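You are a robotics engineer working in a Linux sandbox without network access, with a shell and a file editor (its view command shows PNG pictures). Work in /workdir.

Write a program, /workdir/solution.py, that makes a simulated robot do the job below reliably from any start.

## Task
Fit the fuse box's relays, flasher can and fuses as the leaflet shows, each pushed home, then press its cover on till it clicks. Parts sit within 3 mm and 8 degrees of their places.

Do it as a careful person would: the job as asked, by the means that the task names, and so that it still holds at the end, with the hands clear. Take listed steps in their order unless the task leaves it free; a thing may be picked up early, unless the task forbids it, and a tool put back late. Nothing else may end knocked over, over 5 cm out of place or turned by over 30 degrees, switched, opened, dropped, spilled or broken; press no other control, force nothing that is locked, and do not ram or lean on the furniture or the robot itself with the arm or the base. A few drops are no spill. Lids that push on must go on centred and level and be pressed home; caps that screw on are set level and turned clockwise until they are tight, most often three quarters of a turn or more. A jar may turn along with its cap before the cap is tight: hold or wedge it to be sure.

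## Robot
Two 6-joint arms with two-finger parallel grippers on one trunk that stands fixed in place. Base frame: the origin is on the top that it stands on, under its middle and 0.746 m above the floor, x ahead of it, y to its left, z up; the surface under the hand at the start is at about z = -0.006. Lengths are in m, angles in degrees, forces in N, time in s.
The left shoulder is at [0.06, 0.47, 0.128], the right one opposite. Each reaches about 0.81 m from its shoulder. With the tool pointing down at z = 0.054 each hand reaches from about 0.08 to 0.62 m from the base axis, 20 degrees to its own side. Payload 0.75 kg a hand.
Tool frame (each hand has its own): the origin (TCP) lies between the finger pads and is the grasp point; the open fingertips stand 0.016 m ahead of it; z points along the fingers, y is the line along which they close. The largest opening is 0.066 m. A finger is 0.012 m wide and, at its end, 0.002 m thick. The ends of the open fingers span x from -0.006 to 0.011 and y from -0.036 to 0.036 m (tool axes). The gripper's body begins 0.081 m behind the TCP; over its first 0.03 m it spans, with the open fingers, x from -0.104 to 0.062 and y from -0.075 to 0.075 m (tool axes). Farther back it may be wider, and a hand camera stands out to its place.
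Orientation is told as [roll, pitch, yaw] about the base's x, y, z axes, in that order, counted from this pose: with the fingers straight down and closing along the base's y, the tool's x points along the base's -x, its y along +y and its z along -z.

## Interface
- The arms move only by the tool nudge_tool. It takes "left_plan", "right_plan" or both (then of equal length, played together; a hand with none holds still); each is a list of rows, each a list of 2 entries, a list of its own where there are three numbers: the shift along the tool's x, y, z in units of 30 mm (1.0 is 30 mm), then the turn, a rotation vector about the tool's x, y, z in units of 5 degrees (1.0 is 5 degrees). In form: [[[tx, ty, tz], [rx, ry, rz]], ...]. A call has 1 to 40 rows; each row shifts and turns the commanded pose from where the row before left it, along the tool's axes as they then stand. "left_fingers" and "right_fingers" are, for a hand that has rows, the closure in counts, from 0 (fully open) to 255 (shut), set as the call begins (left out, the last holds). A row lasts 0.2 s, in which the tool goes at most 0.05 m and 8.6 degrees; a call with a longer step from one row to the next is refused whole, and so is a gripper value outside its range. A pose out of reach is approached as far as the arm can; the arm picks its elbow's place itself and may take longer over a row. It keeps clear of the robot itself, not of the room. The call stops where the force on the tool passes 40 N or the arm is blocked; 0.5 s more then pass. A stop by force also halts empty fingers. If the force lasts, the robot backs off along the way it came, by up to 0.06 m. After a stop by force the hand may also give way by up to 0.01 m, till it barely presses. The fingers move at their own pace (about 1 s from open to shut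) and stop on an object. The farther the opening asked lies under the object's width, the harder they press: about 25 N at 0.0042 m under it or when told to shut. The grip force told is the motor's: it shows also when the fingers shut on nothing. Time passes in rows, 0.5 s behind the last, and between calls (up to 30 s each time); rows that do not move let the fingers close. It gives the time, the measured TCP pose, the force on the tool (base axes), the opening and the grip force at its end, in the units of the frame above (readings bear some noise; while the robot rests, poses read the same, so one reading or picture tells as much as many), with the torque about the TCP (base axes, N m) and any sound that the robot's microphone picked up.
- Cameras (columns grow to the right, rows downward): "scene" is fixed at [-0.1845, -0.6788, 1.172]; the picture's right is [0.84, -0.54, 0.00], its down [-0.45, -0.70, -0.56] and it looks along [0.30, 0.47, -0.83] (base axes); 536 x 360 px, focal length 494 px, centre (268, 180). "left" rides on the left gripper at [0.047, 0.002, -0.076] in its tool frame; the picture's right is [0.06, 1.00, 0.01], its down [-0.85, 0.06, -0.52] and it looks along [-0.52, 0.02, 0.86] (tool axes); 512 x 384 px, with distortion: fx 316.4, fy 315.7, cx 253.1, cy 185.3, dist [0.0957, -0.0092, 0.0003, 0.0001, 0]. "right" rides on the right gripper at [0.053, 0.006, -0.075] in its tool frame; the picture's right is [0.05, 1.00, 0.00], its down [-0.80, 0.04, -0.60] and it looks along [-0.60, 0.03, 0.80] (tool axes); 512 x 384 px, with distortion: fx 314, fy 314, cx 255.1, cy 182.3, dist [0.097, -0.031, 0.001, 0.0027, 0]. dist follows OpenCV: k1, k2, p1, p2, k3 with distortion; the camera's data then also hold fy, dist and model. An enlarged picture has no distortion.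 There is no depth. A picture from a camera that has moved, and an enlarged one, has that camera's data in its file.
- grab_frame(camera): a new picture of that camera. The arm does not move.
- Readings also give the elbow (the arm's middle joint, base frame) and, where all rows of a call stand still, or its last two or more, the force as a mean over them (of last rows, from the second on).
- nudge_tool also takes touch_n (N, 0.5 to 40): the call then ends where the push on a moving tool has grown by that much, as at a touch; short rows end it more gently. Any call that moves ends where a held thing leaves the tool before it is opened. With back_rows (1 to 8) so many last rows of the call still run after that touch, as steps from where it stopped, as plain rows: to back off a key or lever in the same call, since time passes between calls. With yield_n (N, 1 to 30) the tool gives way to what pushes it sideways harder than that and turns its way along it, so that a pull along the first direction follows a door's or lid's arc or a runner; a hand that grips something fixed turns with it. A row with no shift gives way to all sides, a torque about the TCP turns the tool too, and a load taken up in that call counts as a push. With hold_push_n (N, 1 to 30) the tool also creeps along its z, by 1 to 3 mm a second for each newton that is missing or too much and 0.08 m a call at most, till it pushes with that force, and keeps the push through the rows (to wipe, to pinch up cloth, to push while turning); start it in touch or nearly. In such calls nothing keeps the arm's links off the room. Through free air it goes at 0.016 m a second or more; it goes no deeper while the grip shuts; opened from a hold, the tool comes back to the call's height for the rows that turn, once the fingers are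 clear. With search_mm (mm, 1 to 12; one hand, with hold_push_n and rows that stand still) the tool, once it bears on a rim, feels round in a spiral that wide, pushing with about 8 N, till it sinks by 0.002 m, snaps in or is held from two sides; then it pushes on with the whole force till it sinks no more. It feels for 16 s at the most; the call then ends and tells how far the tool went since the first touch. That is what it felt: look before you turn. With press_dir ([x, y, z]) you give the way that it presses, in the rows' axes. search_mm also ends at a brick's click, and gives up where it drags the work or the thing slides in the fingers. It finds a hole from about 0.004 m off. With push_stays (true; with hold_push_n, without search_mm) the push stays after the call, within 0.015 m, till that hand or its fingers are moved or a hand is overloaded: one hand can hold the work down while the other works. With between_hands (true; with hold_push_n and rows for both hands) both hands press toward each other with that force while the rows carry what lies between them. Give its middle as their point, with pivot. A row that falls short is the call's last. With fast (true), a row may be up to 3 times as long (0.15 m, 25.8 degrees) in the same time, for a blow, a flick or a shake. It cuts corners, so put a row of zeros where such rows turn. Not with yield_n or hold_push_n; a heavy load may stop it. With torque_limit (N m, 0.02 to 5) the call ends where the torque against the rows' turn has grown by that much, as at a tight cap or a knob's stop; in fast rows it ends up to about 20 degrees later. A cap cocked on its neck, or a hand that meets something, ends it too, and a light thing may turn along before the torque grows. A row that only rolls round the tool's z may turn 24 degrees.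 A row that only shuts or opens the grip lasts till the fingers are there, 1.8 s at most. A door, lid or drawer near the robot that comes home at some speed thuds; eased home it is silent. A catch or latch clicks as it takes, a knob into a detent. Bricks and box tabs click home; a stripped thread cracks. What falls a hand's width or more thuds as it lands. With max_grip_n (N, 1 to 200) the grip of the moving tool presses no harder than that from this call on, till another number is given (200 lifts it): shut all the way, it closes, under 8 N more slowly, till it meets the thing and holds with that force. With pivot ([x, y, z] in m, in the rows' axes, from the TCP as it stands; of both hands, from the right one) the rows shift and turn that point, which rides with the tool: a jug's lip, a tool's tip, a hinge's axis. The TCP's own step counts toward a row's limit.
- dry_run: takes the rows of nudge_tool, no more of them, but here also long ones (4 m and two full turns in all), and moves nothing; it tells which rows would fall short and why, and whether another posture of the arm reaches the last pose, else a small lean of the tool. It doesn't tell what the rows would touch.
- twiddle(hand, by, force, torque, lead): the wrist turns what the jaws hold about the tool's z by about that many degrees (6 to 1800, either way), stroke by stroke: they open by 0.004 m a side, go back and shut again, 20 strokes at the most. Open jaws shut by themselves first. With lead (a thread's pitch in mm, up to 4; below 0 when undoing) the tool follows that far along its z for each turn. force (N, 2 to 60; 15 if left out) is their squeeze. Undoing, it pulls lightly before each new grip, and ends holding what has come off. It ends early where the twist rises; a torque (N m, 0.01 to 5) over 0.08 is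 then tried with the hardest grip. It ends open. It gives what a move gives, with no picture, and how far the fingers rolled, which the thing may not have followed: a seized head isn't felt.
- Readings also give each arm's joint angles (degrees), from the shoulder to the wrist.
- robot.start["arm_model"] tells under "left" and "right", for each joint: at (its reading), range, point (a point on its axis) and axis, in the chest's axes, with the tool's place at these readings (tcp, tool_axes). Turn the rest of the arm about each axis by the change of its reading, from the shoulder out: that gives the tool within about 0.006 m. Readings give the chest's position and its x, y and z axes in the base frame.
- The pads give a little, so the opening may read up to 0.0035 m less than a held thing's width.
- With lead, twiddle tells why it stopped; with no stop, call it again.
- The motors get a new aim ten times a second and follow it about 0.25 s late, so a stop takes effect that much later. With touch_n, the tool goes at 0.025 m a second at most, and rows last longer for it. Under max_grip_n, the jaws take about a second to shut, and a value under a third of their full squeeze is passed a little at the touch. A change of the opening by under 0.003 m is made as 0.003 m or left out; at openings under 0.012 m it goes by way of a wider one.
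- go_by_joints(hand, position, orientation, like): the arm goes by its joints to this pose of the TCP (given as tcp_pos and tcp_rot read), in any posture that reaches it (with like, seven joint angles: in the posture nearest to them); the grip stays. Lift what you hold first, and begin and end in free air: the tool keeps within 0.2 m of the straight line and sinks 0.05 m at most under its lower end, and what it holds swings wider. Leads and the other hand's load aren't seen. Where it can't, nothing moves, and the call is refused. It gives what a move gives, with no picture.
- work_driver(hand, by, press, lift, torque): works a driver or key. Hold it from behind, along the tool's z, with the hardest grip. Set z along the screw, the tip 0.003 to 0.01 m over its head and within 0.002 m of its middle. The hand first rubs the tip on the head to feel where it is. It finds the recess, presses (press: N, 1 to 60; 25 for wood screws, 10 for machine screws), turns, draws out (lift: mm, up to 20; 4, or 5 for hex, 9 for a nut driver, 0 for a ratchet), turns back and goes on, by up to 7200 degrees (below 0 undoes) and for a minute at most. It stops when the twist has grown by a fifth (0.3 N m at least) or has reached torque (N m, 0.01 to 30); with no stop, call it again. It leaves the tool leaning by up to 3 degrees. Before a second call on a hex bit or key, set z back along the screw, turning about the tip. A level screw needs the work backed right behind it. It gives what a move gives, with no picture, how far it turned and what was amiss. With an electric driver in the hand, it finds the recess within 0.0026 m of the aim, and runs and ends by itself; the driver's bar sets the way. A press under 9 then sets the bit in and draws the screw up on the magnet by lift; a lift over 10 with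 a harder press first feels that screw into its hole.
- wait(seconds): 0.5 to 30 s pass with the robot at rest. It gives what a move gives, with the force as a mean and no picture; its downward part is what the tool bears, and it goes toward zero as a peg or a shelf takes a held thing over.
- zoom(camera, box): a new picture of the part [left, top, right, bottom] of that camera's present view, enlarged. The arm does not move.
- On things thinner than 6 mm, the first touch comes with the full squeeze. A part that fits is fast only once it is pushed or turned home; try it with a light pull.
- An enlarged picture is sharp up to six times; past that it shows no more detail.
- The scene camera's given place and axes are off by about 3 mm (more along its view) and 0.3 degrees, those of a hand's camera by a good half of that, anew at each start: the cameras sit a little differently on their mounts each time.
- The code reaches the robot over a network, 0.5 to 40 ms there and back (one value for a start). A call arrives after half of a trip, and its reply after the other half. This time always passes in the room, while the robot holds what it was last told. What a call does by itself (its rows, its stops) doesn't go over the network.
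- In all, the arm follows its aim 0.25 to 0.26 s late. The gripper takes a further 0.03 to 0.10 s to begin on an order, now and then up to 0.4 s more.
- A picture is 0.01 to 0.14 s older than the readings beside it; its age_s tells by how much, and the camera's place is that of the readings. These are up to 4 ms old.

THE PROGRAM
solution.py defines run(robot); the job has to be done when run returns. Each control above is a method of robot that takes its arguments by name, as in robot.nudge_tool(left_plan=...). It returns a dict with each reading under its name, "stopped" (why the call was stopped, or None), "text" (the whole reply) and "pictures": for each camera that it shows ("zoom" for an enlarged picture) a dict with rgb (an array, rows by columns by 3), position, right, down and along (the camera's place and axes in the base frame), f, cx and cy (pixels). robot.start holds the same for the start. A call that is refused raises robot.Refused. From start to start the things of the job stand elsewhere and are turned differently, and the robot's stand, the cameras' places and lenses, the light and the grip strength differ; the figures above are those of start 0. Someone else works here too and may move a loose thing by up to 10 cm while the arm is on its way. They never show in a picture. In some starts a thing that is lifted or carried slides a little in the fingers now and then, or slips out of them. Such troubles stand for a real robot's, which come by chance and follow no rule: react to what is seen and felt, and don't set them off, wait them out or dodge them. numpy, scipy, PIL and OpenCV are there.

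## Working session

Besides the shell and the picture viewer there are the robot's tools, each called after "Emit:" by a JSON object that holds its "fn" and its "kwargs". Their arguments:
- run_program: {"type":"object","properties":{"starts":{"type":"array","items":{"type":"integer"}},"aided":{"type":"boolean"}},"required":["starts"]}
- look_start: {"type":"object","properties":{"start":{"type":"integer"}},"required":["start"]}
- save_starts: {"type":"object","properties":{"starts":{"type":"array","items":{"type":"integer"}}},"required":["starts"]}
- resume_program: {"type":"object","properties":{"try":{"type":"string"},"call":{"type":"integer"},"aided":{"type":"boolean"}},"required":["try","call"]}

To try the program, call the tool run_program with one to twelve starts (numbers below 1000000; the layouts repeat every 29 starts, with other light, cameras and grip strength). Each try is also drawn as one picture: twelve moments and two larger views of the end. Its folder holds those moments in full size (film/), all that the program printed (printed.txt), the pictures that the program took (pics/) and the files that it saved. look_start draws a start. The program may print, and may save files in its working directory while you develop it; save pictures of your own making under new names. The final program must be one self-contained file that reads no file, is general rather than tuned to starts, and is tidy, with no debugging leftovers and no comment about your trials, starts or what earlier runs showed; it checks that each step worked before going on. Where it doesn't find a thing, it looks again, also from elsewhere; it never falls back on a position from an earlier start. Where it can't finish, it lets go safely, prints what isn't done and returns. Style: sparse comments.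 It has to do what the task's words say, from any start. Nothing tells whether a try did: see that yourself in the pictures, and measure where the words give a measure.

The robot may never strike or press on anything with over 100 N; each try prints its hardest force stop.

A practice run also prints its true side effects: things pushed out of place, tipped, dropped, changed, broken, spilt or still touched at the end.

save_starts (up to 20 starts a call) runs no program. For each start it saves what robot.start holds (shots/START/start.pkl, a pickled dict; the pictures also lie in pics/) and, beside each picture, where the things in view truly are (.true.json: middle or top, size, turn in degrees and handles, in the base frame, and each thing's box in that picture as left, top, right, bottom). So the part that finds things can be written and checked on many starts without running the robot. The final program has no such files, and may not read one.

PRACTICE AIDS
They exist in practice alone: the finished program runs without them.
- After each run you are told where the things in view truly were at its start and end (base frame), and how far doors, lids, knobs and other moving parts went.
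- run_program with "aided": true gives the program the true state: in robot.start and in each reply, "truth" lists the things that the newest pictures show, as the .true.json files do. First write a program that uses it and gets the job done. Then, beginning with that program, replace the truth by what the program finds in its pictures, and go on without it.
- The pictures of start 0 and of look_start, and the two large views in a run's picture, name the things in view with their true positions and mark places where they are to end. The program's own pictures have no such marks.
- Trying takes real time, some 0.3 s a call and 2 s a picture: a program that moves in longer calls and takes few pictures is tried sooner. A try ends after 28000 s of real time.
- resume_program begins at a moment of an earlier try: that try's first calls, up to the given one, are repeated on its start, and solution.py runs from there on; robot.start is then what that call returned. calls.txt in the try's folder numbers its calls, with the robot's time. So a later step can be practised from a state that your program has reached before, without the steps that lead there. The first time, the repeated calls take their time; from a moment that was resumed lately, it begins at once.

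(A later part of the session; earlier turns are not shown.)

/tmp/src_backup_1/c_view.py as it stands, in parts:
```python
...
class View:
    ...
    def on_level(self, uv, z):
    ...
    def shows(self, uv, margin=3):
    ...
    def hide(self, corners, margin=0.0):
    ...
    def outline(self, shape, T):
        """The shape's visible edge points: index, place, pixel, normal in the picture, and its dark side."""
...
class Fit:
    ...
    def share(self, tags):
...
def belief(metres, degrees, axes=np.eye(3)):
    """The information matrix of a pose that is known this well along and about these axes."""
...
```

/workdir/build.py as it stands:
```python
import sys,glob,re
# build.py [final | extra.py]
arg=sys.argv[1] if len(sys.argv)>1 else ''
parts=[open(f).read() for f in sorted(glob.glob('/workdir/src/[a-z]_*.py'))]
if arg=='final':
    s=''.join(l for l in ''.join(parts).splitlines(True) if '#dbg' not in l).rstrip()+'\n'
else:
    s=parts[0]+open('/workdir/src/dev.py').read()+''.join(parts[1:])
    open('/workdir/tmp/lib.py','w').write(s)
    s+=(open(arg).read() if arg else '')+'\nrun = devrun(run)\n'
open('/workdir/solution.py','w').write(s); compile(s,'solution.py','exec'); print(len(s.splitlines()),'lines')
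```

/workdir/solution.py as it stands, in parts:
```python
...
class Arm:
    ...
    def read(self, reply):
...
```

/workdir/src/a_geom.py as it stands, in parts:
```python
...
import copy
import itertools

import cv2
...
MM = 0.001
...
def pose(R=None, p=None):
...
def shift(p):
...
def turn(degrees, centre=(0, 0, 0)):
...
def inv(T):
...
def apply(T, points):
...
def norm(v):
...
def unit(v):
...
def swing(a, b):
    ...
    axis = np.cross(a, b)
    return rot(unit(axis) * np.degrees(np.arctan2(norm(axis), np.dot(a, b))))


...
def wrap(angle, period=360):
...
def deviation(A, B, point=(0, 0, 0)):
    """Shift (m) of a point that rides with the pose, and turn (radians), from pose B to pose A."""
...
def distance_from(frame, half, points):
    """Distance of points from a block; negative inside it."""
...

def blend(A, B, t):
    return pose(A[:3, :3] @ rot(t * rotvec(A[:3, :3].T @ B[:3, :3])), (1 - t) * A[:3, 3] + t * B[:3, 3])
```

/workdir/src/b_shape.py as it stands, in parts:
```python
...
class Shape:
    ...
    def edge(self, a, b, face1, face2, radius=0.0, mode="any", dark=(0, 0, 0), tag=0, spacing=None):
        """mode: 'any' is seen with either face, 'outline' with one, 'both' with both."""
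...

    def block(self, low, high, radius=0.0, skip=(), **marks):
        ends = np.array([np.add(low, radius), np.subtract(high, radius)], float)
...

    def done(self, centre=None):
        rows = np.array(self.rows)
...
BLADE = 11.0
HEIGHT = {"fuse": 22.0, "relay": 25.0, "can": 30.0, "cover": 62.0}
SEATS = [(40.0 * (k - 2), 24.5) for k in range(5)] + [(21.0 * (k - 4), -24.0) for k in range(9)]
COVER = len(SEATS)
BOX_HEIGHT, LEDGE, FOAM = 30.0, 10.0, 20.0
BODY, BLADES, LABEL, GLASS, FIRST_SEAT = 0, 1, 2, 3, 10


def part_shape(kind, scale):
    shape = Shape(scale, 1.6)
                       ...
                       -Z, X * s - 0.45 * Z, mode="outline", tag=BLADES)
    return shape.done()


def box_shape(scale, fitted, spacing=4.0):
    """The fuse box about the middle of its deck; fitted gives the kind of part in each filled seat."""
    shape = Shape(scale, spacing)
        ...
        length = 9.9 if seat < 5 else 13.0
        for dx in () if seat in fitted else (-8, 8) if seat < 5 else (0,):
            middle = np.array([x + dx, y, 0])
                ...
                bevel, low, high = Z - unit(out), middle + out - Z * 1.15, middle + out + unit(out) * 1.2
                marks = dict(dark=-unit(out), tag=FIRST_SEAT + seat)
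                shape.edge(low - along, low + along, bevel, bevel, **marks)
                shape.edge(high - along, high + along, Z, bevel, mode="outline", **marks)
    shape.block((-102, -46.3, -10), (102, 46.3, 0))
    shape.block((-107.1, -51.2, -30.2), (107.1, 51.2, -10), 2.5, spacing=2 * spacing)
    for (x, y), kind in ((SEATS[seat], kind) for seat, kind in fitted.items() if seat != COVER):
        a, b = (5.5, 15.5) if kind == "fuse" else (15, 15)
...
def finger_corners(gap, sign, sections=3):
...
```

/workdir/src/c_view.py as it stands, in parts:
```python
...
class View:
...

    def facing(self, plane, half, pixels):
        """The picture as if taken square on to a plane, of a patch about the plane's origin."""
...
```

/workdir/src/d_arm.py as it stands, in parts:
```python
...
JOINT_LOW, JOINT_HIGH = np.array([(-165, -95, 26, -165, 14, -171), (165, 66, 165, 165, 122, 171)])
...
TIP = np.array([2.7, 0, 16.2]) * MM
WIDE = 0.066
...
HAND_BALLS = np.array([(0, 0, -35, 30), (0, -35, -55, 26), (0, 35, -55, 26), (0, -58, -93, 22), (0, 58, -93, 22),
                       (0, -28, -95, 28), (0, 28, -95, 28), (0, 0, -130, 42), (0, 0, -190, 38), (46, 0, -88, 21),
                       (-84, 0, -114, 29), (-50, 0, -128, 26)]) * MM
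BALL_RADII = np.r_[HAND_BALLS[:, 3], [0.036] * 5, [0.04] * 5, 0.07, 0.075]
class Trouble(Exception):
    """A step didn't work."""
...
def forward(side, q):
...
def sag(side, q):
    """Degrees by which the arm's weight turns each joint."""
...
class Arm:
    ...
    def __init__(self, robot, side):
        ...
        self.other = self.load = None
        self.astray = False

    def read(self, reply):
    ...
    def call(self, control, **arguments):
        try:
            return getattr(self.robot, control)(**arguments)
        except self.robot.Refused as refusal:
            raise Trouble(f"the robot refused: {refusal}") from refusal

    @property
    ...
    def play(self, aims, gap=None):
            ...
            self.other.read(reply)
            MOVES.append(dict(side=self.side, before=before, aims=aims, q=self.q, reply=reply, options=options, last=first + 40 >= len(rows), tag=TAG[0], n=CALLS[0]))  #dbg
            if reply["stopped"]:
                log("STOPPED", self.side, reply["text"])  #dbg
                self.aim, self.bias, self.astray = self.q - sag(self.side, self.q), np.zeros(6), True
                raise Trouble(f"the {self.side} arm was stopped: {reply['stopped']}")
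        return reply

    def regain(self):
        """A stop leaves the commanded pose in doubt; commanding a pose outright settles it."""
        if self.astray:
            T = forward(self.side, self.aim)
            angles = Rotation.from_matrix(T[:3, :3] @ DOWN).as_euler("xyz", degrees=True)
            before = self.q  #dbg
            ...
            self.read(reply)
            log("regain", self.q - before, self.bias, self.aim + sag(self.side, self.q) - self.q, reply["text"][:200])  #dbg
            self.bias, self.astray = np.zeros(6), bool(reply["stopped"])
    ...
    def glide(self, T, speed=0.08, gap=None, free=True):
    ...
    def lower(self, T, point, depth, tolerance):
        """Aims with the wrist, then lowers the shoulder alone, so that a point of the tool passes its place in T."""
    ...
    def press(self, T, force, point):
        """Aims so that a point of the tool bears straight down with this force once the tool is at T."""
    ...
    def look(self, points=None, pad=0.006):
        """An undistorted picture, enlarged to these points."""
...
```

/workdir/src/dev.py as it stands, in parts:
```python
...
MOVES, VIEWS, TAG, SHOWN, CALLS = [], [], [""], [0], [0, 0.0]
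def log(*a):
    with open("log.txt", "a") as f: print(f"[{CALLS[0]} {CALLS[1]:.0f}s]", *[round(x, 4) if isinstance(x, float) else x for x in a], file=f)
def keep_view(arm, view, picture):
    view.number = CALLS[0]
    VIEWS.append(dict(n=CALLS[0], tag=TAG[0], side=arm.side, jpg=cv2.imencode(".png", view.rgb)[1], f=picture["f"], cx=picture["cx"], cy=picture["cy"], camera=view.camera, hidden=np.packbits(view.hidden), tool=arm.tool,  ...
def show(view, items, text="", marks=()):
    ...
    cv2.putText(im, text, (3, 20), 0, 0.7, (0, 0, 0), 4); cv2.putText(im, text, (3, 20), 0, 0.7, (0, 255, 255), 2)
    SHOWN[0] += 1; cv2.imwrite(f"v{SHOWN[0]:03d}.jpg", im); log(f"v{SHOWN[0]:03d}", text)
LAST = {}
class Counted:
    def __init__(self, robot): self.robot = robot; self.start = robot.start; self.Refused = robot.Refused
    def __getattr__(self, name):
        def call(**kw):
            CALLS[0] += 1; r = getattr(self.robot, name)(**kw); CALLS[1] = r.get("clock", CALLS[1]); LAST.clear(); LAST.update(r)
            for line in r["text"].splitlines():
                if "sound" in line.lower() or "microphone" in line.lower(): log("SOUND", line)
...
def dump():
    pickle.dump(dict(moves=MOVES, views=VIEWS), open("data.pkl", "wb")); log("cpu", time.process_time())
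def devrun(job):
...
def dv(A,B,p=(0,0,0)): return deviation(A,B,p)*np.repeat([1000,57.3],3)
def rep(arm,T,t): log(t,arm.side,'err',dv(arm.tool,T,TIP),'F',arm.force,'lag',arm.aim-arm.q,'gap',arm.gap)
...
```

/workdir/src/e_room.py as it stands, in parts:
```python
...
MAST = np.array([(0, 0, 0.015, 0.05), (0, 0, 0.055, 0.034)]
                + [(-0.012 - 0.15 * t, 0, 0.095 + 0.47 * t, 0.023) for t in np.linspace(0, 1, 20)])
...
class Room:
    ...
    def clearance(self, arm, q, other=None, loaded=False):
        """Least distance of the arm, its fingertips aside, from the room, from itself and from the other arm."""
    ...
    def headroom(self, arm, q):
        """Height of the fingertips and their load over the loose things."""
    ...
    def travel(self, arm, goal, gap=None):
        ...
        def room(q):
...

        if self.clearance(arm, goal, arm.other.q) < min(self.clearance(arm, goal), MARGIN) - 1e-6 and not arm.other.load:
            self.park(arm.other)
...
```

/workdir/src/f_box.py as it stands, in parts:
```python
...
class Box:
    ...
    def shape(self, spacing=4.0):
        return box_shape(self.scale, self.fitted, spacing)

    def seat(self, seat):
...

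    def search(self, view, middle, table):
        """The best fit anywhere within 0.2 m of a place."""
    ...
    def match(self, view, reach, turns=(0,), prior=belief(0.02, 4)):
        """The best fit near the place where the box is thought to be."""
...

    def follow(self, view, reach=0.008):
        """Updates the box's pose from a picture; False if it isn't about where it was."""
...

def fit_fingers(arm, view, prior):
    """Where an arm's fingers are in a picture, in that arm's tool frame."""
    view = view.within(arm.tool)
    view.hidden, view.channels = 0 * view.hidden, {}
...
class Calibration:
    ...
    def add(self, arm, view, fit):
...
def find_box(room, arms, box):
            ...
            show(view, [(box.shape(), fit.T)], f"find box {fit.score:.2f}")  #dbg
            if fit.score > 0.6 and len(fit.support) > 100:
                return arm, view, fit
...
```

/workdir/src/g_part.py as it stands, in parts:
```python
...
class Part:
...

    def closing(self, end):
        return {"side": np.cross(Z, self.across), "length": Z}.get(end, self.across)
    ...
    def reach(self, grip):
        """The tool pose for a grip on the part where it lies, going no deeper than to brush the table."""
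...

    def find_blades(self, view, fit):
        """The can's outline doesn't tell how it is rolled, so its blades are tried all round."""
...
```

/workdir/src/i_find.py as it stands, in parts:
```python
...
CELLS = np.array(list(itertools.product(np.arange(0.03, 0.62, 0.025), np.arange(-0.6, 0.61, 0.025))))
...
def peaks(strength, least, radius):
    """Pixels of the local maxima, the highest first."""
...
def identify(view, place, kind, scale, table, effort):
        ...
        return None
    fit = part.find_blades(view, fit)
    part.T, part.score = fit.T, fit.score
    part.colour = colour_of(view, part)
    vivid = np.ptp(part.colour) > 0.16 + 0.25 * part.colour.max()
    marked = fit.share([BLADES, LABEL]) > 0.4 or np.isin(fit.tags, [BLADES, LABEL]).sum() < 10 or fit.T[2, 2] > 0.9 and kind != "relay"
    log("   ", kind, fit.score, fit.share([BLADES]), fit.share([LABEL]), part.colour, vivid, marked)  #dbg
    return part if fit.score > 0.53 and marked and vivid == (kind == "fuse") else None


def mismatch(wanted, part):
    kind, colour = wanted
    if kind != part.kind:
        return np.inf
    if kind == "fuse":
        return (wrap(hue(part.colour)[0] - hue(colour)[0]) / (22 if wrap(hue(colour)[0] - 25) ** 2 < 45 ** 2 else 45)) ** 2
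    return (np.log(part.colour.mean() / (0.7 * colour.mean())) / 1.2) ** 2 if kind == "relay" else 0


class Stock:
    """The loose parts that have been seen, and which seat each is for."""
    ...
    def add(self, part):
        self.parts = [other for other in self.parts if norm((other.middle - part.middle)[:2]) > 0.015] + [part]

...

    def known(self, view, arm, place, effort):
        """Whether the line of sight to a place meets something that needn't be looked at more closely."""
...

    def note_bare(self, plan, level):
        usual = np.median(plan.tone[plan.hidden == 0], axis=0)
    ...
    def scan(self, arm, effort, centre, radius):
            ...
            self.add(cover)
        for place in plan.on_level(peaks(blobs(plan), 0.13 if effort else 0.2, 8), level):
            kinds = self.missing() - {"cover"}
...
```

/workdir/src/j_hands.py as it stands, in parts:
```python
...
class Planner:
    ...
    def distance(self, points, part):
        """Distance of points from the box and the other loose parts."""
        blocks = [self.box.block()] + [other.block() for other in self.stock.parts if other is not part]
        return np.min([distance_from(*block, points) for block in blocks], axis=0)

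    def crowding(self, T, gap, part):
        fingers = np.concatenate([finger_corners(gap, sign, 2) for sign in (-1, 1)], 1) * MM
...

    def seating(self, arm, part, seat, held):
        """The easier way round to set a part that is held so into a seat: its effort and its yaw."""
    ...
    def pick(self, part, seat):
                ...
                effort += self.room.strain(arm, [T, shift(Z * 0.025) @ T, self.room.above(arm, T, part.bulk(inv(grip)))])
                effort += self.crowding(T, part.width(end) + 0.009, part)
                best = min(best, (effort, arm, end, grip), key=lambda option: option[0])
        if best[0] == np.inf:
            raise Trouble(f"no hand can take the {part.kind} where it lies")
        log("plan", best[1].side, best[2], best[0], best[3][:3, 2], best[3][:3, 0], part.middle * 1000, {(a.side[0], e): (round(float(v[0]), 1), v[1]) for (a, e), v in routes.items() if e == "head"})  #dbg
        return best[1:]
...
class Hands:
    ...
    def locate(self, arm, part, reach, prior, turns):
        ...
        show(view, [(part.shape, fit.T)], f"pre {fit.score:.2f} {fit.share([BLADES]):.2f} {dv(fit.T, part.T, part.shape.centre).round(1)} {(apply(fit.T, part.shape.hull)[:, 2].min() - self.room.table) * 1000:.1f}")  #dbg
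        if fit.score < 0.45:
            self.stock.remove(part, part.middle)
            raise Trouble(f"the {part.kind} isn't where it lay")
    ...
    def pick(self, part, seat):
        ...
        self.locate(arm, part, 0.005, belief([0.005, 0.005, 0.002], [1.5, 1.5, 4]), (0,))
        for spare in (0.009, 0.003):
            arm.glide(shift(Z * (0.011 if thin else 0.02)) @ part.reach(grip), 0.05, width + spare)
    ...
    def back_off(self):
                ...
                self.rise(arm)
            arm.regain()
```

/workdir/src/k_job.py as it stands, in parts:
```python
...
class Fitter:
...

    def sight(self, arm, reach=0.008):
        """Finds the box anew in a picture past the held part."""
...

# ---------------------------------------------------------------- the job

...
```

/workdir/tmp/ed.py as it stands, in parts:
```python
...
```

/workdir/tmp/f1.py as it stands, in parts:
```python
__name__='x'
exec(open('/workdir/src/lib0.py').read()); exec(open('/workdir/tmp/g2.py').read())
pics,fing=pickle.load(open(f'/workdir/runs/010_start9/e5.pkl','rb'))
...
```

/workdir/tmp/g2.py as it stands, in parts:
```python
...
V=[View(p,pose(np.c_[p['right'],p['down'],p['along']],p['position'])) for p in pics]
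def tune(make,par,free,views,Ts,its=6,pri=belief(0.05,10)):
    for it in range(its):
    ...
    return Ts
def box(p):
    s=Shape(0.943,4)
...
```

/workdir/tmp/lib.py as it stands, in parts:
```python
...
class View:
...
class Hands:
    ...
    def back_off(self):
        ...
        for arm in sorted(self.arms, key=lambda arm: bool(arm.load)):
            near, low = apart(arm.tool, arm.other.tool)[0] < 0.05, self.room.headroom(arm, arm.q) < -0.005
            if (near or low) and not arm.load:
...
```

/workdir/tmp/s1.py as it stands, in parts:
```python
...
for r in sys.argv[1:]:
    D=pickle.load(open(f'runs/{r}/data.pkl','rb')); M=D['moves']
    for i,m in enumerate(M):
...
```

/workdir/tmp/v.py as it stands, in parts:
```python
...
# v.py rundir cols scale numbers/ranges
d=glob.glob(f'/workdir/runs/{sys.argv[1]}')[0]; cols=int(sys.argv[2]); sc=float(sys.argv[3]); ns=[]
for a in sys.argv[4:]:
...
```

View /workdir/tmp/m.png

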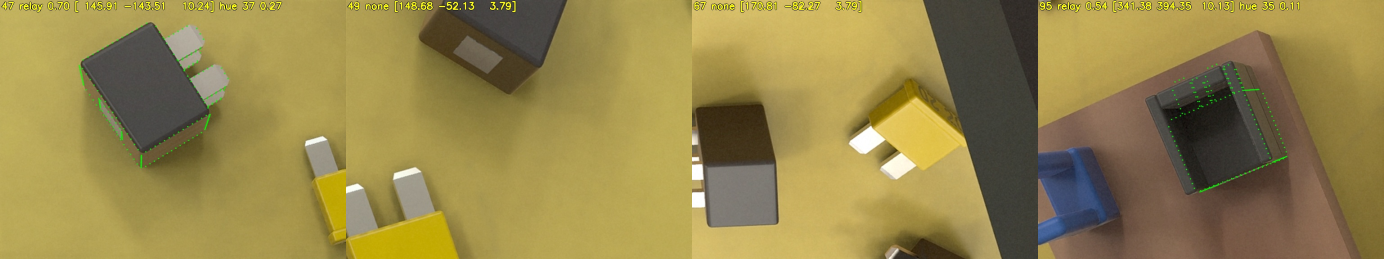

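```bash
cd /workdir && cat > tmp/lg.py <<'EOF'
import sys,glob,re
# lg.py run from to [width] [exclude regex]
d=glob.glob(f'/workdir/runs/{sys.argv[1]}')[0]; a,b=int(sys.argv[2]),int(sys.argv[3]); w=int(sys.argv[4]) if len(sys.argv)>4 else 150
for l in open(d+'/log.txt'):
    m=re.match(r'\[(\d+) ',l)
    if m and a<=int(m[1])<=b and not (len(sys.argv)>5 and re.search(sys.argv[5],l)): print(re.sub(r' lag \[.*?\]','',re.sub(' +',' ',re.sub(r'^\[(\d+) \d+s\]',r'\1',l.rstrip())))[:w])
EOF
python tmp/lg.py 019_start4 924 984 130 trim; echo ...; python tmp/lg.py 019_start4 1030 1082 130 trim
```

```text
924 push 20.0 [ 0.25 0.26 3.02 0.23 0.15 -0.92] [-0.2 0.1 16.6] 0.0078 False
925 push 26.0 [ 0.02 -0.14 -0.87 0.02 0.23 -0.94] [ 1.8 2.3 19.6] 0.0078 False
926 push 32.0 [-0.13 -0.66 -1.78 0.03 0.12 -0.85] [-1.7 -2.6 26.4] 0.0078 False
927 push 38.0 [-0.55 -1.06 -5.06 0.02 0.21 -0.88] [ 0.2 0.3 30.8] 0.0065 False
928 STOPPED right clock: 1167.6
928 SETBACK the right arm was stopped: stopped in row 3 (right hand): the force on the tool passed its limit at 41 N (the readings
932 regain [ 0.06 -0.16 -0.05 -0.36 0.03 0.13] [ 0.04 -1.05 -0.18 0.03 -0.03 0.15] [ 0.03 -1.76 -0.59 0.3 -0.05 0.21] clock: 1171.
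932 === SEAT 11 fuse checkpoint 932
934 v329 934 own 0.56 0.60 [ 1. -0.2 -1.5 -0.2 2.4 1.9] [ 1.2 -0.3 -4.9 -0.2 -0. 2.3]
935 v330 box 0.16 n80 [ 4.7 -0. 0.3 -0. -0. 0.8]
935 SETBACK the box isn't where it stood
936 === SEAT 11 fuse checkpoint 936
939 v331 939 find box 0.48
941 v332 941 find box 0.46
943 v333 943 find box 0.47
945 v334 945 find box 0.67
948 v335 948 own 0.57 0.59 [-0.2 0. -0. -0.2 -0.6 0.3] [-0.6 -0.3 -3. 0.6 -4. 0.7]
949 v336 box 0.15 n75 [ 1.2 1.3 0. 0. -0. -1.6]
949 SETBACK the box isn't where it stood
953 in right err [ 2.3 2.98 20.62 2.22 -1.15 0.4 ] F [ -5.2 -12.6 33.1] gap 0.0065
956 === SEAT 12 fuse checkpoint 956
958 v337 958 find box 0.84
958 plan right length 11.4179 [ 0.91 -0.42 0. ] [-0.42 -0.91 0. ] [ 111.19 -148.6 -17.62] {('l', 'head'): (4.0, 'foot'), ('r', 'he
960 v338 960 pre 0.70 0.70 [ 3.1 4. 12.6 1.5 -0.9 0.8] -2.6
962 v339 962 pre 0.69 0.65 [-0.4 0.7 -1.3 0.2 0. -0.2] -1.4
963 STOPPED right clock: 1216.5
963 SETBACK the right arm was stopped: stopped in row 3 (right hand): the force on the tool passed its limit at 41 N (the readings
967 regain [ 0.03 -0.43 -0.3 -0.1 0.35 -0.41] [ 0.01 -0.22 -0.17 -0.24 0.28 -0.52] [-0. -0.47 -0.41 -0.11 0.22 -0.17] clock: 1221.
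967 === SEAT 12 fuse checkpoint 967
967 plan right length 10.3816 [ 0.91 -0.42 0. ] [-0.42 -0.91 0. ] [ 113.94 -144.2 -3.69] {('l', 'head'): (4.0, 'foot'), ('r', 'hea
969 v340 969 pre 0.76 0.74 [ 2.6 3.2 -1.4 -0.1 0.3 -0.1] -2.8
971 v341 971 pre 0.71 0.70 [-0. 0.5 -1.8 -0.2 -0.7 -0.4] -1.7
973 STOPPED right clock: 1226.5
973 SETBACK the right arm was stopped: stopped in row 4 (right hand): the force on the tool passed its limit at 54 N (the readings
977 regain [-0.01 -0.64 -0.2 -0.28 0.17 -0.71] [ 0.02 -0.39 -0.06 -0.33 0.19 -0.71] [ 0.03 -0.65 -0.3 0.07 0.16 -0.41] clock: 1230
977 === SEAT 12 fuse checkpoint 977
977 plan right length 3.5302 [ 0.91 -0.42 0. ] [-0.42 -0.91 0. ] [ 116.57 -140.82 -4.13] {('l', 'head'): (4.0, 'foot'), ('r', 'hea
979 v342 979 pre 0.78 0.76 [ 1.7 1.6 -1.4 0.1 0.6 1.3] -3.2
981 v343 981 pre 0.74 0.72 [ 0.1 1.2 -1.9 0.4 -0.2 0.1] -1.9
983 STOPPED right clock: 1236.2
983 SETBACK the right arm was stopped: stopped in row 4 (right hand): the force on the tool passed its limit at 52 N (the readings
...
1033 v355 box 0.64 n67 [ 0.5 -0.4 0.7 -0. -0. 0.1]
1034 v356 1034 seat 0.69 [ 0.2 0.1 -0.4 -0.3 -0.2 -0.4]
1034 === SEAT 11 fuse checkpoint 1034
1034 plan right head 12.6254 [-0. 0.42 -0.91] [ 0. -0.91 -0.42] [ 230. -150. 8.97] {('l', 'head'): (4.0, 'foot'), ('r', 'head'): (
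1036 v357 1036 pre 0.60 0.04 [ 7.1 1.7 18.3 -0.7 -0.1 3.6] 18.1
1038 v358 1038 pre 0.63 0.05 [-2.6 2.2 -0.8 1.6 0.6 -0.5] 17.3
1040 in right err [ 0.64 -0.47 -0.35 0.26 -0.17 -0.04] F [-0.5 2. 3.7] gap 0.0156
1041 grip head 0.0071 0.0068
1045 v359 1045 own 0.50 0.59 [-2. 0.3 0.6 -1.6 0.5 -0.3] [-3.5 -0. -1.4 -1. 0.1 0.5]
1046 v360 box 0.19 n38 [ 3.4 4.2 0.2 0. -0. 1. ]
1046 SETBACK the box isn't where it stood
1047 === SEAT 11 fuse checkpoint 1047
1050 v361 1050 find box 0.60
1052 v362 1052 find box 0.33
1054 v363 1054 find box 0.47
1056 v364 1056 find box 0.53
1058 v365 1058 find box 0.51
1060 v366 1060 find box 0.58
1062 v367 1062 find box 0.66
1062 meet foot 1.6426 [0.26 0. 0.14] [ 53. 12.01 125.55 121.64 46.12 31.06] [ -52.93 13.29 123.76 -125.41 46.22 -29.94] 0.0285
1065 v368 1065 own 0.48 0.57 [-0.6 -0.2 0.9 -1.2 -1.3 1.4] [ 2.1 0.4 -1. 0.7 9.2 -0.4]
1067 v369 1067 taker 0.63 [ 0.6 -0.7 0. -0.1 -1.8 -1. ]
1068 in left err [ 0.17 -0.28 -1.6 0.13 0.4 0.07] F [-1.9 4.4 0. ] gap 0.0245
1069 grip foot 0.0133 0.0068
1069 SETBACK the left hand missed the fuse
1072 === SEAT 11 fuse checkpoint 1072
1072 meet foot 1.3072 [0.26 0. 0.14] [ 53.58 10.25 124.12 115.48 40.47 39.73] [ -53.37 11.4 122.3 -118.77 40.54 -38.87] 0.0399
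1075 v370 1075 own 0.56 0.60 [ 0. -0.1 -0.1 0.5 -0. -0. ] [ -3.6 -0.3 0.3 1. -18.6 0.3]
1077 v371 1077 taker 0.59 [ 0.4 -0.5 1.4 -0.1 -1.8 -0.5]
1078 in left err [ 1.56 0.74 0.62 0.06 -0.1 0.39] F [-2.3 2.5 0.3] gap 0.0241
1079 grip foot 0.0122 0.0068
1079 SETBACK the left hand missed the fuse
```

```bash
cd /workdir && ls -l --time-style=full-iso solution.py runs/019_start3/{solution.py,log.txt,film.png} runs/019_start4/{log.txt,film.png} | cut -c24-; du -sh runs/019_start3 runs; df -h . | tail -1; cat > tmp/st.py <<'EOF'
import sys,glob,re,collections
# per-run summary: tries per seat, setbacks
for d in sorted(sum([glob.glob(f'/workdir/runs/{a}') for a in sys.argv[1:]],[]),key=lambda s:(s.split('_')[0],int(s.split('start')[-1]))):
    L=open(d+'/log.txt').read().splitlines(); seat=None; tr=collections.OrderedDict(); sb=[]; first=None; prev=''
    for l in L:
        m=re.match(r'\[(\d+) (\d+)s\] (.*)',l)
        if not m: continue
        t=m[3]
        if t.startswith('=== SEAT'): seat=int(t.split()[2]); tr.setdefault(seat,0); first=first or m[1]
        if t.startswith('  lowered') and not prev.startswith('  lowered'): tr[seat]=tr.get(seat,0)+1
        if t.startswith('SETBACK'): sb.append(f"{m[1]}/s{seat}:{t[8:60]}")
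        if t.startswith('SOUND') and t.strip()!='SOUND snap': sb.append(f"{m[1]}:{t[6:]}")
        if t.startswith('NOTE') or t.startswith('Traceback'): sb.append(f"{m[1]}:{t[:50]}")
        prev=t; last=m
    print(d.split('/')[-1],'L',int(d.split('start')[-1])%29,'survey',first,'calls',last[1],last[2]+'s','tries',' '.join(str(v) for v in tr.values()),'|','; '.join(sb))
EOF
python tmp/st.py '019*' | cut -c1-300; python tmp/lg.py 019_start3 706 750 130 'own|push'
```

```text
t 1414150 1970-01-01 00:00:00.000000000 +0000 runs/019_start3/film.png
t   77771 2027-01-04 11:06:53.165878779 +0000 runs/019_start3/log.txt
t   99230 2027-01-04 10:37:36.639087391 +0000 runs/019_start3/solution.py
t 1618772 1970-01-01 00:00:00.000000000 +0000 runs/019_start4/film.png
t   74063 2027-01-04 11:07:43.049880883 +0000 runs/019_start4/log.txt
t   99230 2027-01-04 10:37:08.950376266 +0000 solution.py
250M	runs/019_start3
952M	runs
/dev/vda        252G  2.7G   79G   4% /
019_start3 L 3 survey 95 calls 1059 1313s tries 1 1 1 1 1 1 1 1 1 1 2 1 1 1 1 | 185/s2:the relay isn't where it lay; 896/s14:the cover isn't where it lay; 925/s14:the box isn't where it stood; 935/s14:the right hand can't reach the seat; 954/s14:the fingers don't get round the cover; 966/s14:the lef
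019_start4 L 4 survey 227 calls 1252 1621s tries 1 1 1 1 0 1 4 1 1 1 1 1 0 1 | 438/s3:the box isn't where it stood; 451/s3:the box isn't where it stood; 464/s3:the box isn't where it stood; 489/s3:the box isn't where it stood; 497/s3:the box isn't where it stood; 505/s3:the box isn't where it stood;
708 v315 708 pre 0.78 0.87 [-3.4 3.5 4.3 0.5 0.6 -0.3] -2.6
710 v316 710 pre 0.77 0.78 [-0.5 -0.8 -1.3 0.4 -1. 0.1] -1.3
712 in left err [ 1.32 1.35 0.24 0.13 0.21 -0.06] F [0.7 0. 9.8] gap 0.035
713 grip side 0.0248 0.0264
715 meet head 1.6568 [0.26 0.06 0.11] [ -52.67 3.11 118.13 -54.4 32.69 -100.9 ] [ 63.81 17.69 96.63 37.7 29.57 -143.88] 0.0116
720 v318 720 taker 0.75 [ 0.1 0. 0.3 0.6 0. -0.1]
721 in right err [ 0.18 -0.8 0.15 -0.16 0.15 -0.13] F [-2.2 -4.7 0.6] gap 0.0245
722 grip head 0.0073 0.0064
725 v319 725 giver 0.84 0.91 [-0.3 0.4 -0.1 0.5 0.2 -0.5]
729 v321 box 0.90 n91 [ 0.2 0.1 0.9 -0.1 0. -0. ]
731 low [0. 0.] right err [ 0.29 0.43 1.36 0.06 -0.24 0.17] F [0.2 0.2 1.2] gap 0.0073
732 v322 box 0.88 n73 [ 0.1 0.4 1.3 -0.1 0. -0. ]
732 trim [ 1.33 0.89 0.02 -0.19] height 6.4391
733 trim [0.07 0.47 0. 0.16] height 5.9489
734 lowered [-0.41 1.88 -0.75 0.2 1.08 -0.01] [-1.1 -2.2 4.6]
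735 lowered [-0.41 1.88 -0.75 0.2 1.08 -0.01] [-2.2 -2.4 9.1]
737 low [0. 0.] right err [-1.55 0.54 1.48 -0.05 0.22 0.23] F [2.4 6.1 0.6] gap 0.0073
738 v324 box 0.87 n76 [ 0. -0.4 1.3 -0.1 0. -0. ]
738 trim [ 2.92 0.33 0.07 -0.36] height 7.1083
739 trim [ 2.17 0.68 0.06 -0.02] height 6.3208
740 trim [-0.38 0.78 -0.02 -0.02] height 6.435
741 lowered [-0.32 1.53 -0.86 0.03 0.62 -0.04] [-1. -3.2 6. ]
742 lowered [-0.4 1.55 -3.92 -0.25 0.76 0.12] [ 0. -1.2 4. ]
```

```bash
cd /workdir && ls runs/019_start3/pics | head -8; ls runs/019_start3/pics | wc -l; head -5 runs/019_start3/calls.txt | cut -c1-150; cat > tmp/e.py <<'EOF'
exec(open('/workdir/tmp/ed.py').read())
sub('a_geom.py','import itertools\n','import functools\nimport itertools\n')
sub('a_geom.py','def blend(','''def bounds(T, corners):
    """The block (frame, half sizes) round some corners that are given in the frame T."""
    low, high = corners.min(0), corners.max(0)
    return T @ shift((low + high) / 2), (high - low) / 2


def blend(''')
sub('b_shape.py','    def done(self','''    def include(self, part, place):
        """Adds a part that stands at a place: its body, and a selection of its upper edges."""
        rows = np.array(part.rows)[part.point[:, 2] > 0.7 * part.hull[:, 2].max()][::round(self.spacing / part.spacing + 0.1)]
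        rows[:, :3] += place
        rows[:, -2] += len(self.solids)
        self.rows += list(rows)
        for planes, corners in zip(part.solids, part.corners):
            if corners[:, 2].max() > 0:
                self.solids.append(np.c_[planes[:, :3], planes[:, 3] - planes[:, :3] @ place])
                self.corners.append(corners + place)

    def done(self''')
sub('b_shape.py','def part_shape(','@functools.lru_cache\ndef part_shape(')
cut('b_shape.py','    for (x, y), kind in ((SEATS','    return shape.done()\n\n\ndef finger_corners','''    for seat in set(fitted) - {COVER}:
        shape.include(part_shape(fitted[seat], scale), np.r_[SEATS[seat], 0] * shape.unit)
''')
sub('b_shape.py','BODY, BLADES, LABEL, GLASS, FIRST_SEAT = 0, 1, 2, 3, 10','BODY, BLADES, LABEL, GLASS = range(4)')
sub('b_shape.py','''                marks = dict(dark=-unit(out), tag=FIRST_SEAT + seat)
                shape.edge(low - along, low + along, bevel, bevel, **marks)
                shape.edge(high - along, high + along, Z, bevel, mode="outline", **marks)
''','''                shape.edge(low - along, low + along, bevel, bevel, dark=-unit(out))
                shape.edge(high - along, high + along, Z, bevel, mode="outline", dark=-unit(out))
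''')
sub('c_view.py','    def facing(self','''    def without(self, corners, margin):
        other = copy.copy(self)
        other.hidden, other.channels = self.hidden.copy(), {}
        other.hide(corners, margin)
        return other

    def facing(self''')
# arm
sub('d_arm.py','        self.astray = False\n','        self.astray = self.snapped = False\n')
sub('d_arm.py','''            return getattr(self.robot, control)(**arguments)
        except self.robot.Refused as refusal:
            raise Trouble(f"the robot refused: {refusal}") from refusal
''','''            reply = getattr(self.robot, control)(**arguments)
        except self.robot.Refused as refusal:
            raise Trouble(f"the robot refused: {refusal}") from refusal
        self.snapped |= any(sound in str(reply.get("heard")) for sound in ("snap", "click"))
        return reply
''')
sub('d_arm.py','''            if reply["stopped"]:
                log("STOPPED", self.side, reply["text"])  #dbg
                self.aim, self.bias, self.astray = self.q - sag(self.side, self.q), np.zeros(6), True
                raise Trouble(f"the {self.side} arm was stopped: {reply['stopped']}")
''','''            self.astray |= bool(reply["stopped"]) or "out of reach" in reply["text"]
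            if "out of reach" in reply["text"]: log("NOTE", [l for l in reply["text"].splitlines() if "out of reach" in l][0][-90:], self.aim)  #dbg
            if reply["stopped"]:
                log("STOPPED", self.side, reply["stopped"], self.force)  #dbg
                self.aim, self.bias = self.q, np.zeros(6)
                raise Trouble(reply["stopped"].split(";")[0])
''')
sub('d_arm.py',''', reply["text"][:200])  #dbg''',')  #dbg')
sub('d_arm.py','''            T = forward(self.side, self.aim)
            angles''','''            self.aim = np.clip(self.q - sag(self.side, self.q), JOINT_LOW, JOINT_HIGH)
            T = forward(self.side, self.aim)
            angles''')
sub('e_room.py','''        if self.clearance(arm, goal, arm.other.q) < min(''','''        if self.headroom(arm, arm.q) > -0.01:
            arm.regain()
        if self.clearance(arm, goal, arm.other.q) < min(''')
# box
cut('f_box.py','    def block(self','    def search(','''    def blocks(self):
        return [bounds(self.T, corners) for corners in self.shape().corners]

''')
sub('f_box.py','        return box_shape(self.scale, self.fitted, spacing)','        return box_shape(self.scale, tuple(self.fitted.get(seat) for seat in range(len(SEATS))), spacing)')
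sub('b_shape.py','''def box_shape(scale, fitted, spacing=4.0):
    """The fuse box about the middle of its deck; fitted gives the kind of part in each filled seat."""''','''@functools.lru_cache
def box_shape(scale, fitted, spacing):
    """The fuse box about the middle of its deck; fitted gives the kind of part in each seat, or None."""''')
sub('b_shape.py','() if seat in fitted else','() if fitted[seat] else')
sub('b_shape.py','''    for seat in set(fitted) - {COVER}:
        shape.include(part_shape(fitted[seat], scale), np.r_[SEATS[seat], 0] * shape.unit)
''','''    for place, kind in zip(SEATS, fitted):
        if kind:
            shape.include(part_shape(kind, scale), np.r_[place, 0] * shape.unit)
''')
cut('f_box.py','    def follow(','\n\ndef fit_fingers','''    def follow(self, view, reach):
        """Updates the box's pose from a picture; gives whether it was there, or None if too little of it is in view."""
        fit = self.match(view, reach, (-2, 0, 2), belief([0.003, 0.003, 0.001], [0.2, 0.2, 1.5]))
        show(view, [(self.shape(), fit.T)], f"box {fit.score:.2f} n{len(fit.support)} {dv(fit.T, self.T).round(1)}")  #dbg
        if view.shows(view.outline(self.shape(), self.T)[2]).sum() < 30:
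            return None
        if fit.score > 0.52:
            self.place(fit.T)
        return fit.score > 0.52
''')
sub('f_box.py','if fit.score > 0.6 and len(fit.support) > 100:','if fit.score > 0.6 and len(fit.support) > 0.6 * len(view.outline(box.shape(), fit.T)[0]):')
# part
cut('g_part.py','    def block(','    def closing(','''    def blocks(self):
        return [bounds(self.T, corners) for corners in (self.shape.corners if self.kind == "cover" else [self.shape.hull])]

    def bulk(self, T):
        frame, half = bounds(T, self.shape.hull)
        return apply(frame, half * list(itertools.product((-1, -0.5, 0, 0.5, 1), (-1, 1), (-1, 1))))

''')
sub('g_part.py','    def find_blades(','''    def settle(self, view, table):
        """A picture tells distance poorly: a part that is seen near the table's level is moved onto it, along the sight."""
        sight = self.middle - view.camera[:3, 3]
        if self.foot < table + 0.006:
            self.T = shift(sight * (table - self.foot) / sight[2]) @ self.T

    def convincing(self, fit, leeway=0.0):
        """Whether a fit has found the outline, and also such blades and label as should show."""
        tags = [tag for tag in (LABEL, BLADES)[:1 + (fit.T[2, 2] < 0.9)] if (fit.tags == tag).sum() >= 10]
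        return fit.score > (0.58 if tags else 0.66) - leeway and all(fit.share([tag]) > 0.42 - 2 * leeway for tag in tags)

    def find_blades(''')
# find
cut('i_find.py','    fit = part.find_blades(view, fit)\n','def mismatch(','''    fit = part.find_blades(view, fit)
    part.T, part.score = fit.T, fit.score
    part.colour = colour_of(view, part)
    warm = abs(wrap(hue(part.colour)[0] - 30)) < 50
    vivid = np.ptp(part.colour) > 0.06 + (0.42 if warm else 0.15) * part.colour.max()
    log("   id", kind, fit.score, fit.share([BLADES]), (fit.tags == BLADES).sum(), fit.share([LABEL]), (fit.tags == LABEL).sum(), part.colour, vivid, part.convincing(fit), f"{fit.T[2, 2]:.2f} {(part.foot - table) * 1000:.0f}", truth_at(part.middle))  #dbg
    part.settle(view, table)
    return part if part.convincing(fit) and vivid == (kind == "fuse") else None


def same(part, other):
    """Whether two sightings are of one part."""
    distance = norm((other.middle - part.middle)[:2])
    alike = part.T[:3, 2] @ other.T[:3, 2] > 0.96 and part.kind == other.kind and (
        part.kind != "fuse" or mismatch((other.kind, other.colour), part) < 0.4)
    return distance < (0.025 if alike else 0.008) and (part.kind == "cover") == (other.kind == "cover")


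''')
sub('i_find.py','if norm((other.middle - part.middle)[:2]) > 0.015] + [part]','if not same(part, other)] + [part]')
cut('i_find.py','    def known(','    def note_bare(','''    def known(self, view, arm, place, blocks):
        """Whether the line of sight to a place meets something that needn't be looked at more closely."""
        eye = view.camera[:3, 3]
        line = place + unit(eye - place) * np.arange(0, 0.1, 0.004)[:, None]
        balls = np.r_[MAST, np.c_[arm.other.balls(arm.other.q), BALL_RADII], np.c_[arm.balls(arm.q), BALL_RADII][-7:]]
        return (min(distance_from(*block, line).min() for block in blocks) < 0.003
                or (norm(np.cross(unit(place - eye), balls[:, :3] - eye)) < balls[:, 3]).any()
                or any(norm(place - other) < 0.015 for other in self.rejected)
                or norm(CELLS - place[:2]).min() > 0.05 or unit(place - eye)[2] > -0.66)

''')
cut('i_find.py','        for place in plan.on_level(peaks','    def search(','''        on_box = effort and self.box.follow(view, 0.025)
        spots = peaks(blobs(plan), 0.13 if effort else 0.2, 8)
        margins = cv2.distanceTransform(1 - plan.hidden, cv2.DIST_L2, 3)[spots[:, 1], spots[:, 0]] / 500
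        for place, margin in zip(plan.on_level(spots, level), margins):
            kinds = self.missing() - {"cover"}
            blocks = [self.room.leaflet] + self.box.blocks()[2 if on_box else 0:] + [part.blocks()[0] for part in self.parts]
            if not kinds or margin < 0.019 or norm(place[:2] - centre) > radius + 0.03 or self.known(view, arm, place, blocks):
                continue
            close = arm.look(place, 0.042)
            found = [identify(close, place, kind, self.box.scale, self.room.table, effort) for kind in sorted(kinds)]
            part = max(filter(None, found), key=lambda part: part.score, default=None)
            show(close, [(part.shape, part.T)] if part else [], f"{part.kind} {part.score:.2f} {part.middle * 1000} hue {hue(part.colour)[0]:.0f} {part.colour.mean():.2f} {truth_at(part.middle)}" if part else f"none {place * 1000} {truth_at(place)}")  #dbg
            if part and not any(norm((part.T - self.box.seat(seat))[:2, 3]) < 0.01 and part.T[2, 2] > 0.9 for seat in self.box.fitted):
                self.add(part)
            elif margin > 0.035:
                self.rejected.append(place)

''')
# hands
sub('j_hands.py','blocks = [self.box.block()] + [other.block() for other in self.stock.parts if other is not part]','blocks = self.box.blocks() + [block for other in self.stock.parts if other is not part for block in other.blocks()]')
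cut('j_hands.py','        if fit.score < 0.45:\n            self.stock.remove(part, part.middle)','        for spare in (0.009','''        if not part.convincing(fit, 0.1):
            self.stock.remove(part, part.middle)
            raise Trouble(f"the {part.kind} isn't where it lay")
        part.T = fit.T
        return view

    def pick(self, part, seat):
        TAG[0] = "pick"  #dbg
        for _ in range(2):
            arm, end, grip = self.planner.pick(part, seat)
            width, thin = part.width(end), part.kind == "fuse" and end in ("side", "length")
            expected = self.planner.crowding(part, end, grip)
            self.hover(arm, part.reach(grip), width + 0.024)
            part.settle(self.locate(arm, part, 0.02, belief(0.008, [2, 2, 6]), range(-8, 9, 4)), self.room.table)
            if self.planner.crowding(part, end, grip) < max(expected + 0.8, 1.5):
                break
        part.tries += 1
        arm.glide(shift(Z * 0.025) @ part.reach(grip), gap=width + 0.012)
        self.locate(arm, part, 0.005, belief([0.005, 0.005, 0.002], [1.5, 1.5, 4]), (0,))
''')
cut('j_hands.py','    def crowding(','    def seating(','''    def crowding(self, part, end, grip):
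        """How close the open hand comes to other things in this grip: 0 is clear, 1.5 is touching."""
        fingers = np.concatenate([finger_corners(part.width(end) + 0.009, sign, 2) for sign in (-1, 1)], 1) * MM
        balls = np.r_[np.pad(np.linspace(*fingers, 6).reshape(-1, 3), ((0, 0), (0, 1))), HAND_BALLS[1:]]
        return 1.5 * max(1 - (self.distance(apply(part.reach(grip), balls[:, :3]), part) - balls[:, 3]).min() / 0.004, 0)

''')
sub('j_hands.py','''                effort += self.crowding(T, part.width(end) + 0.009, part)
''','''                effort += self.crowding(part, end, grip) if effort < best[0] else 0
''')
sub('j_hands.py','            arm.regain()\n','')
sub('j_hands.py','log("plan", best[1].side, best[2], best[0],','log("plan", best[1].side, best[2], best[0], self.crowding(part, *best[2:]),')
# fitter
cut('k_job.py','    def sight(','# ---------------------------------------------------------------- the job','''    def sight(self, arm, reach):
        """Finds the box anew in a picture, past what the hand holds."""
        view, part = arm.look(), arm.load
        opaque = apply(arm.tool @ part.held, part.shape.corners[0] if part.kind == "cover" else part.shape.hull) if part else np.zeros((0, 3))
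        self.box.lost = self.box.follow(view.without(opaque, 0.002), reach) is False
        if self.box.lost:
            raise Trouble("the box isn't where it stood")
        return view

    def push(self, arm, home, point):
        """Presses harder and harder until something snaps or the force is at its limit."""
        start, force = arm.tool, 8
        height = first = deviation(start, home, point)[2]
        for _ in range(10):
            force = min(force + np.clip(35 - norm(arm.force), -3, 5), 39)
            arm.press(shift(Z * (height - first - 0.001)) @ start, force, point)
            sunk, height = height - deviation(arm.tool, home, point)[2], deviation(arm.tool, home, point)[2]
            log("  push", force, dv(arm.tool, home, point), arm.force, arm.gap, arm.snapped)  #dbg
            if arm.snapped or sunk < 0.4 * MM and norm(arm.force) > 33 or height < -0.007:
                break
        arm.press(arm.tool, 1, point)

    def insert(self, arm, seat):
        """Ends with the part in its seat and still held; whether it is home, the snap tells."""
        TAG[0] = "insert"  #dbg
        part, cover = arm.load, seat == COVER
        effort, yaw = self.hands.planner.seating(arm, part, seat, part.held)
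        if effort == np.inf or part.end != "head":
            raise Trouble(f"the {arm.side} hand can't reach the seat")

        def over(height, nudge=(0, 0)):
            return self.box.seat(seat) @ shift(np.r_[nudge, height]) @ turn(Z * yaw) @ inv(part.held)

        entry = (LEDGE if cover else BLADE) * part.unit
        self.hands.hover(arm, over(0.01))
        self.hands.check_hold(arm)
        self.sight(arm, 0.025)
        arm.glide(over(0.045))
        for nudge in np.r_[NUDGES[:7], NUDGES] * 0.6 if cover else NUDGES:
            for _ in range(3):
                arm.glide(over(entry + 0.005, nudge), 0.05)
                rep(arm, over(entry + 0.005, nudge), f"  low {nudge * 1000}")  #dbg
                self.hands.check_hold(arm, self.sight(arm, 0.008))
                foot = apply(part.held, -Z * (0 if cover else entry))
                miss = deviation(arm.tool, over(entry + 0.005, nudge), foot)
                if norm(miss[:2]) < 0.003 and abs(miss[2]) < 0.004 and norm(miss[3:5]) < np.radians(1 if cover else 3):
                    break
            if arm.lower(over(entry, nudge), foot, 0.0045, (0.8 if cover else 1.2) * MM) > (2.4 if cover else 1.6) * MM:
                self.push(arm, over(0), part.held[:3, 3])
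                if arm.snapped:
                    return
                self.hands.check_hold(arm, self.sight(arm, 0.008))
                miss = deviation(arm.tool, over(0), part.held[:3, 3])
                log("NOTE no snap", miss[:3] * 1000)  #dbg
                if miss[2] < (0.003 if cover else 0.007) and norm(miss[:2]) < 0.004:
                    return
            arm.glide(shift(Z * (deviation(over(entry), arm.tool, foot)[2] + 0.011)) @ arm.tool)
        raise Trouble(f"the {part.kind} doesn't go into its place")

    def press_head(self, arm, part, seat, axes):
        """Pushes on a part's head with the shut fingers."""
        TAG[0] = "head"  #dbg
        self.sight(arm, 0.008)
        T = pose(axes, apply(self.box.seat(seat), Z * HEIGHT[part.kind] * part.unit)) @ shift(-TIP)
        arm.glide(shift(Z * 0.025) @ T, gap=0)
        self.hands.move_in(arm, shift(Z * 0.009) @ T, (2, 1.5, 3))
        arm.lower(shift(Z * 0.004) @ T, TIP, 0.004, 0.8 * MM)
        self.push(arm, T, TIP)
        arm.glide(shift(Z * 0.02) @ arm.tool)
        self.hands.rise(arm, WIDE)

    def fit(self, arm, seat):
        part, arm.snapped = arm.load, False
        try:
            self.insert(arm, seat)
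            axes = arm.tool
            self.hands.let_go(arm)
            for _ in range(2):
                if not arm.snapped:
                    self.hands.stock.remove(part, self.box.seat(seat)[:3, 3])
                    self.press_head(arm, part, seat, axes)
            if not arm.snapped:
                raise Trouble(f"the {part.kind} doesn't snap home")
        finally:
            if arm.snapped:
                self.box.fitted[seat], arm.load = part.kind, None
                self.hands.stock.remove(part)


''')
sub('dev.py','jpg=cv2.imencode(".png", view.rgb)[1], ','k=len(VIEWS) + 1, ')
sub('dev.py','hidden=np.packbits(view.hidden)','hidden=cv2.imencode(".png", view.hidden)[1]')
cut('dev.py','            for line in r["text"]','            return r','''            if r.get("heard"): log("SOUND", r["heard"])
            r.pop("pictures", None) if name != "zoom" else None
''')
sub('dev.py','LAST = {}\n','''LAST = {}
def truth_at(p):
    T = [(norm(np.array(t["centre"][:2]) - p[:2]), t["name"]) for t in LAST.get("truth") or [] if "centre" in t]
    return f"<{min(T)[1]} {min(T)[0] * 1000:.0f}>" if T and min(T)[0] < 0.028 else "<>"
''')
sub('dev.py','cv2.imwrite(f"v{SHOWN[0]:03d}.jpg", im)','cv2.imwrite(f"v{SHOWN[0]:03d}.jpg", im, [1, 80])')
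sub('dev.py','log("cpu", time.process_time())','log("cpu", time.process_time(), "wall", time.time() - BEGAN, time.strftime("%H:%M:%S"))')
sub('dev.py','def log(','BEGAN = time.time()\ndef log(')
sub('d_arm.py','q=self.q, reply=reply, options','q=self.q, reply={k: v for k, v in reply.items() if k not in ("truth", "text")}, options')
EOF
python tmp/e.py && python build.py
```

```text
000_left.json
000_left.png
000_right.json
000_right.png
000_scene.json
000_scene.png
002_zoom.json
002_zoom.png
768
1 1.4 s nudge_tool
2 1.4 s zoom
3 4.4 s nudge_tool
4 6.1 s nudge_tool
5 6.1 s zoom
1994 lines
```

```bash
cd /workdir && cat > tmp/e.py <<'EOF'
exec(open('/workdir/tmp/ed.py').read())
cut('j_hands.py','            near, low = apart(',None,'''            if not arm.load:
                arm.relax(arm.gap + 0.008)
            if not arm.load and apart(arm.tool, arm.other.tool)[0] < 0.05:
                arm.glide(arm.tool @ shift(-Z * 0.055))
            elif self.room.headroom(arm, arm.q) < 0.02:
                if within_range(arm.joints(shift(Z * 0.04) @ arm.tool)):
                    arm.glide(shift(Z * 0.04) @ arm.tool, 0.05)
                self.rise(arm)


''')
EOF
python tmp/e.py && python build.py && cat > tmp/off.py <<'EOF'
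exec(open('/workdir/tmp/lib.py').read()); exec(open('/workdir/tmp/dbg.py').read())
def mk(d,run):
    rgb=cv2.imdecode(d['jpg'],1) if 'jpg' in d else cv2.imread(f"{run}/pics/{d['n']:03d}_zoom.png")[...,::-1]
    v=View(dict(rgb=rgb,f=d['f'],cx=d['cx'],cy=d['cy']),d['camera'])
    v.hidden=np.unpackbits(d['hidden']).reshape(v.hidden.shape) if 'jpg' in d else cv2.imdecode(d['hidden'],0); v.d=d; v.number=d['n']; return v
def views(run,tag=None,ns=None):
    run=glob.glob(f'/workdir/runs/{run}')[0]
    return {d['n']:mk(d,run) for d in pickle.load(open(run+'/data.pkl','rb'))['views'] if (tag is None or d['tag'].startswith(tag)) and (ns is None or d['n'] in ns)}
def log(*a): print(*a)
s_=open('/workdir/tmp/g2.py').read(); exec(s_[s_.index('def tune'):s_.index('def box(')])
EOF
```

```text
1994 lines
```

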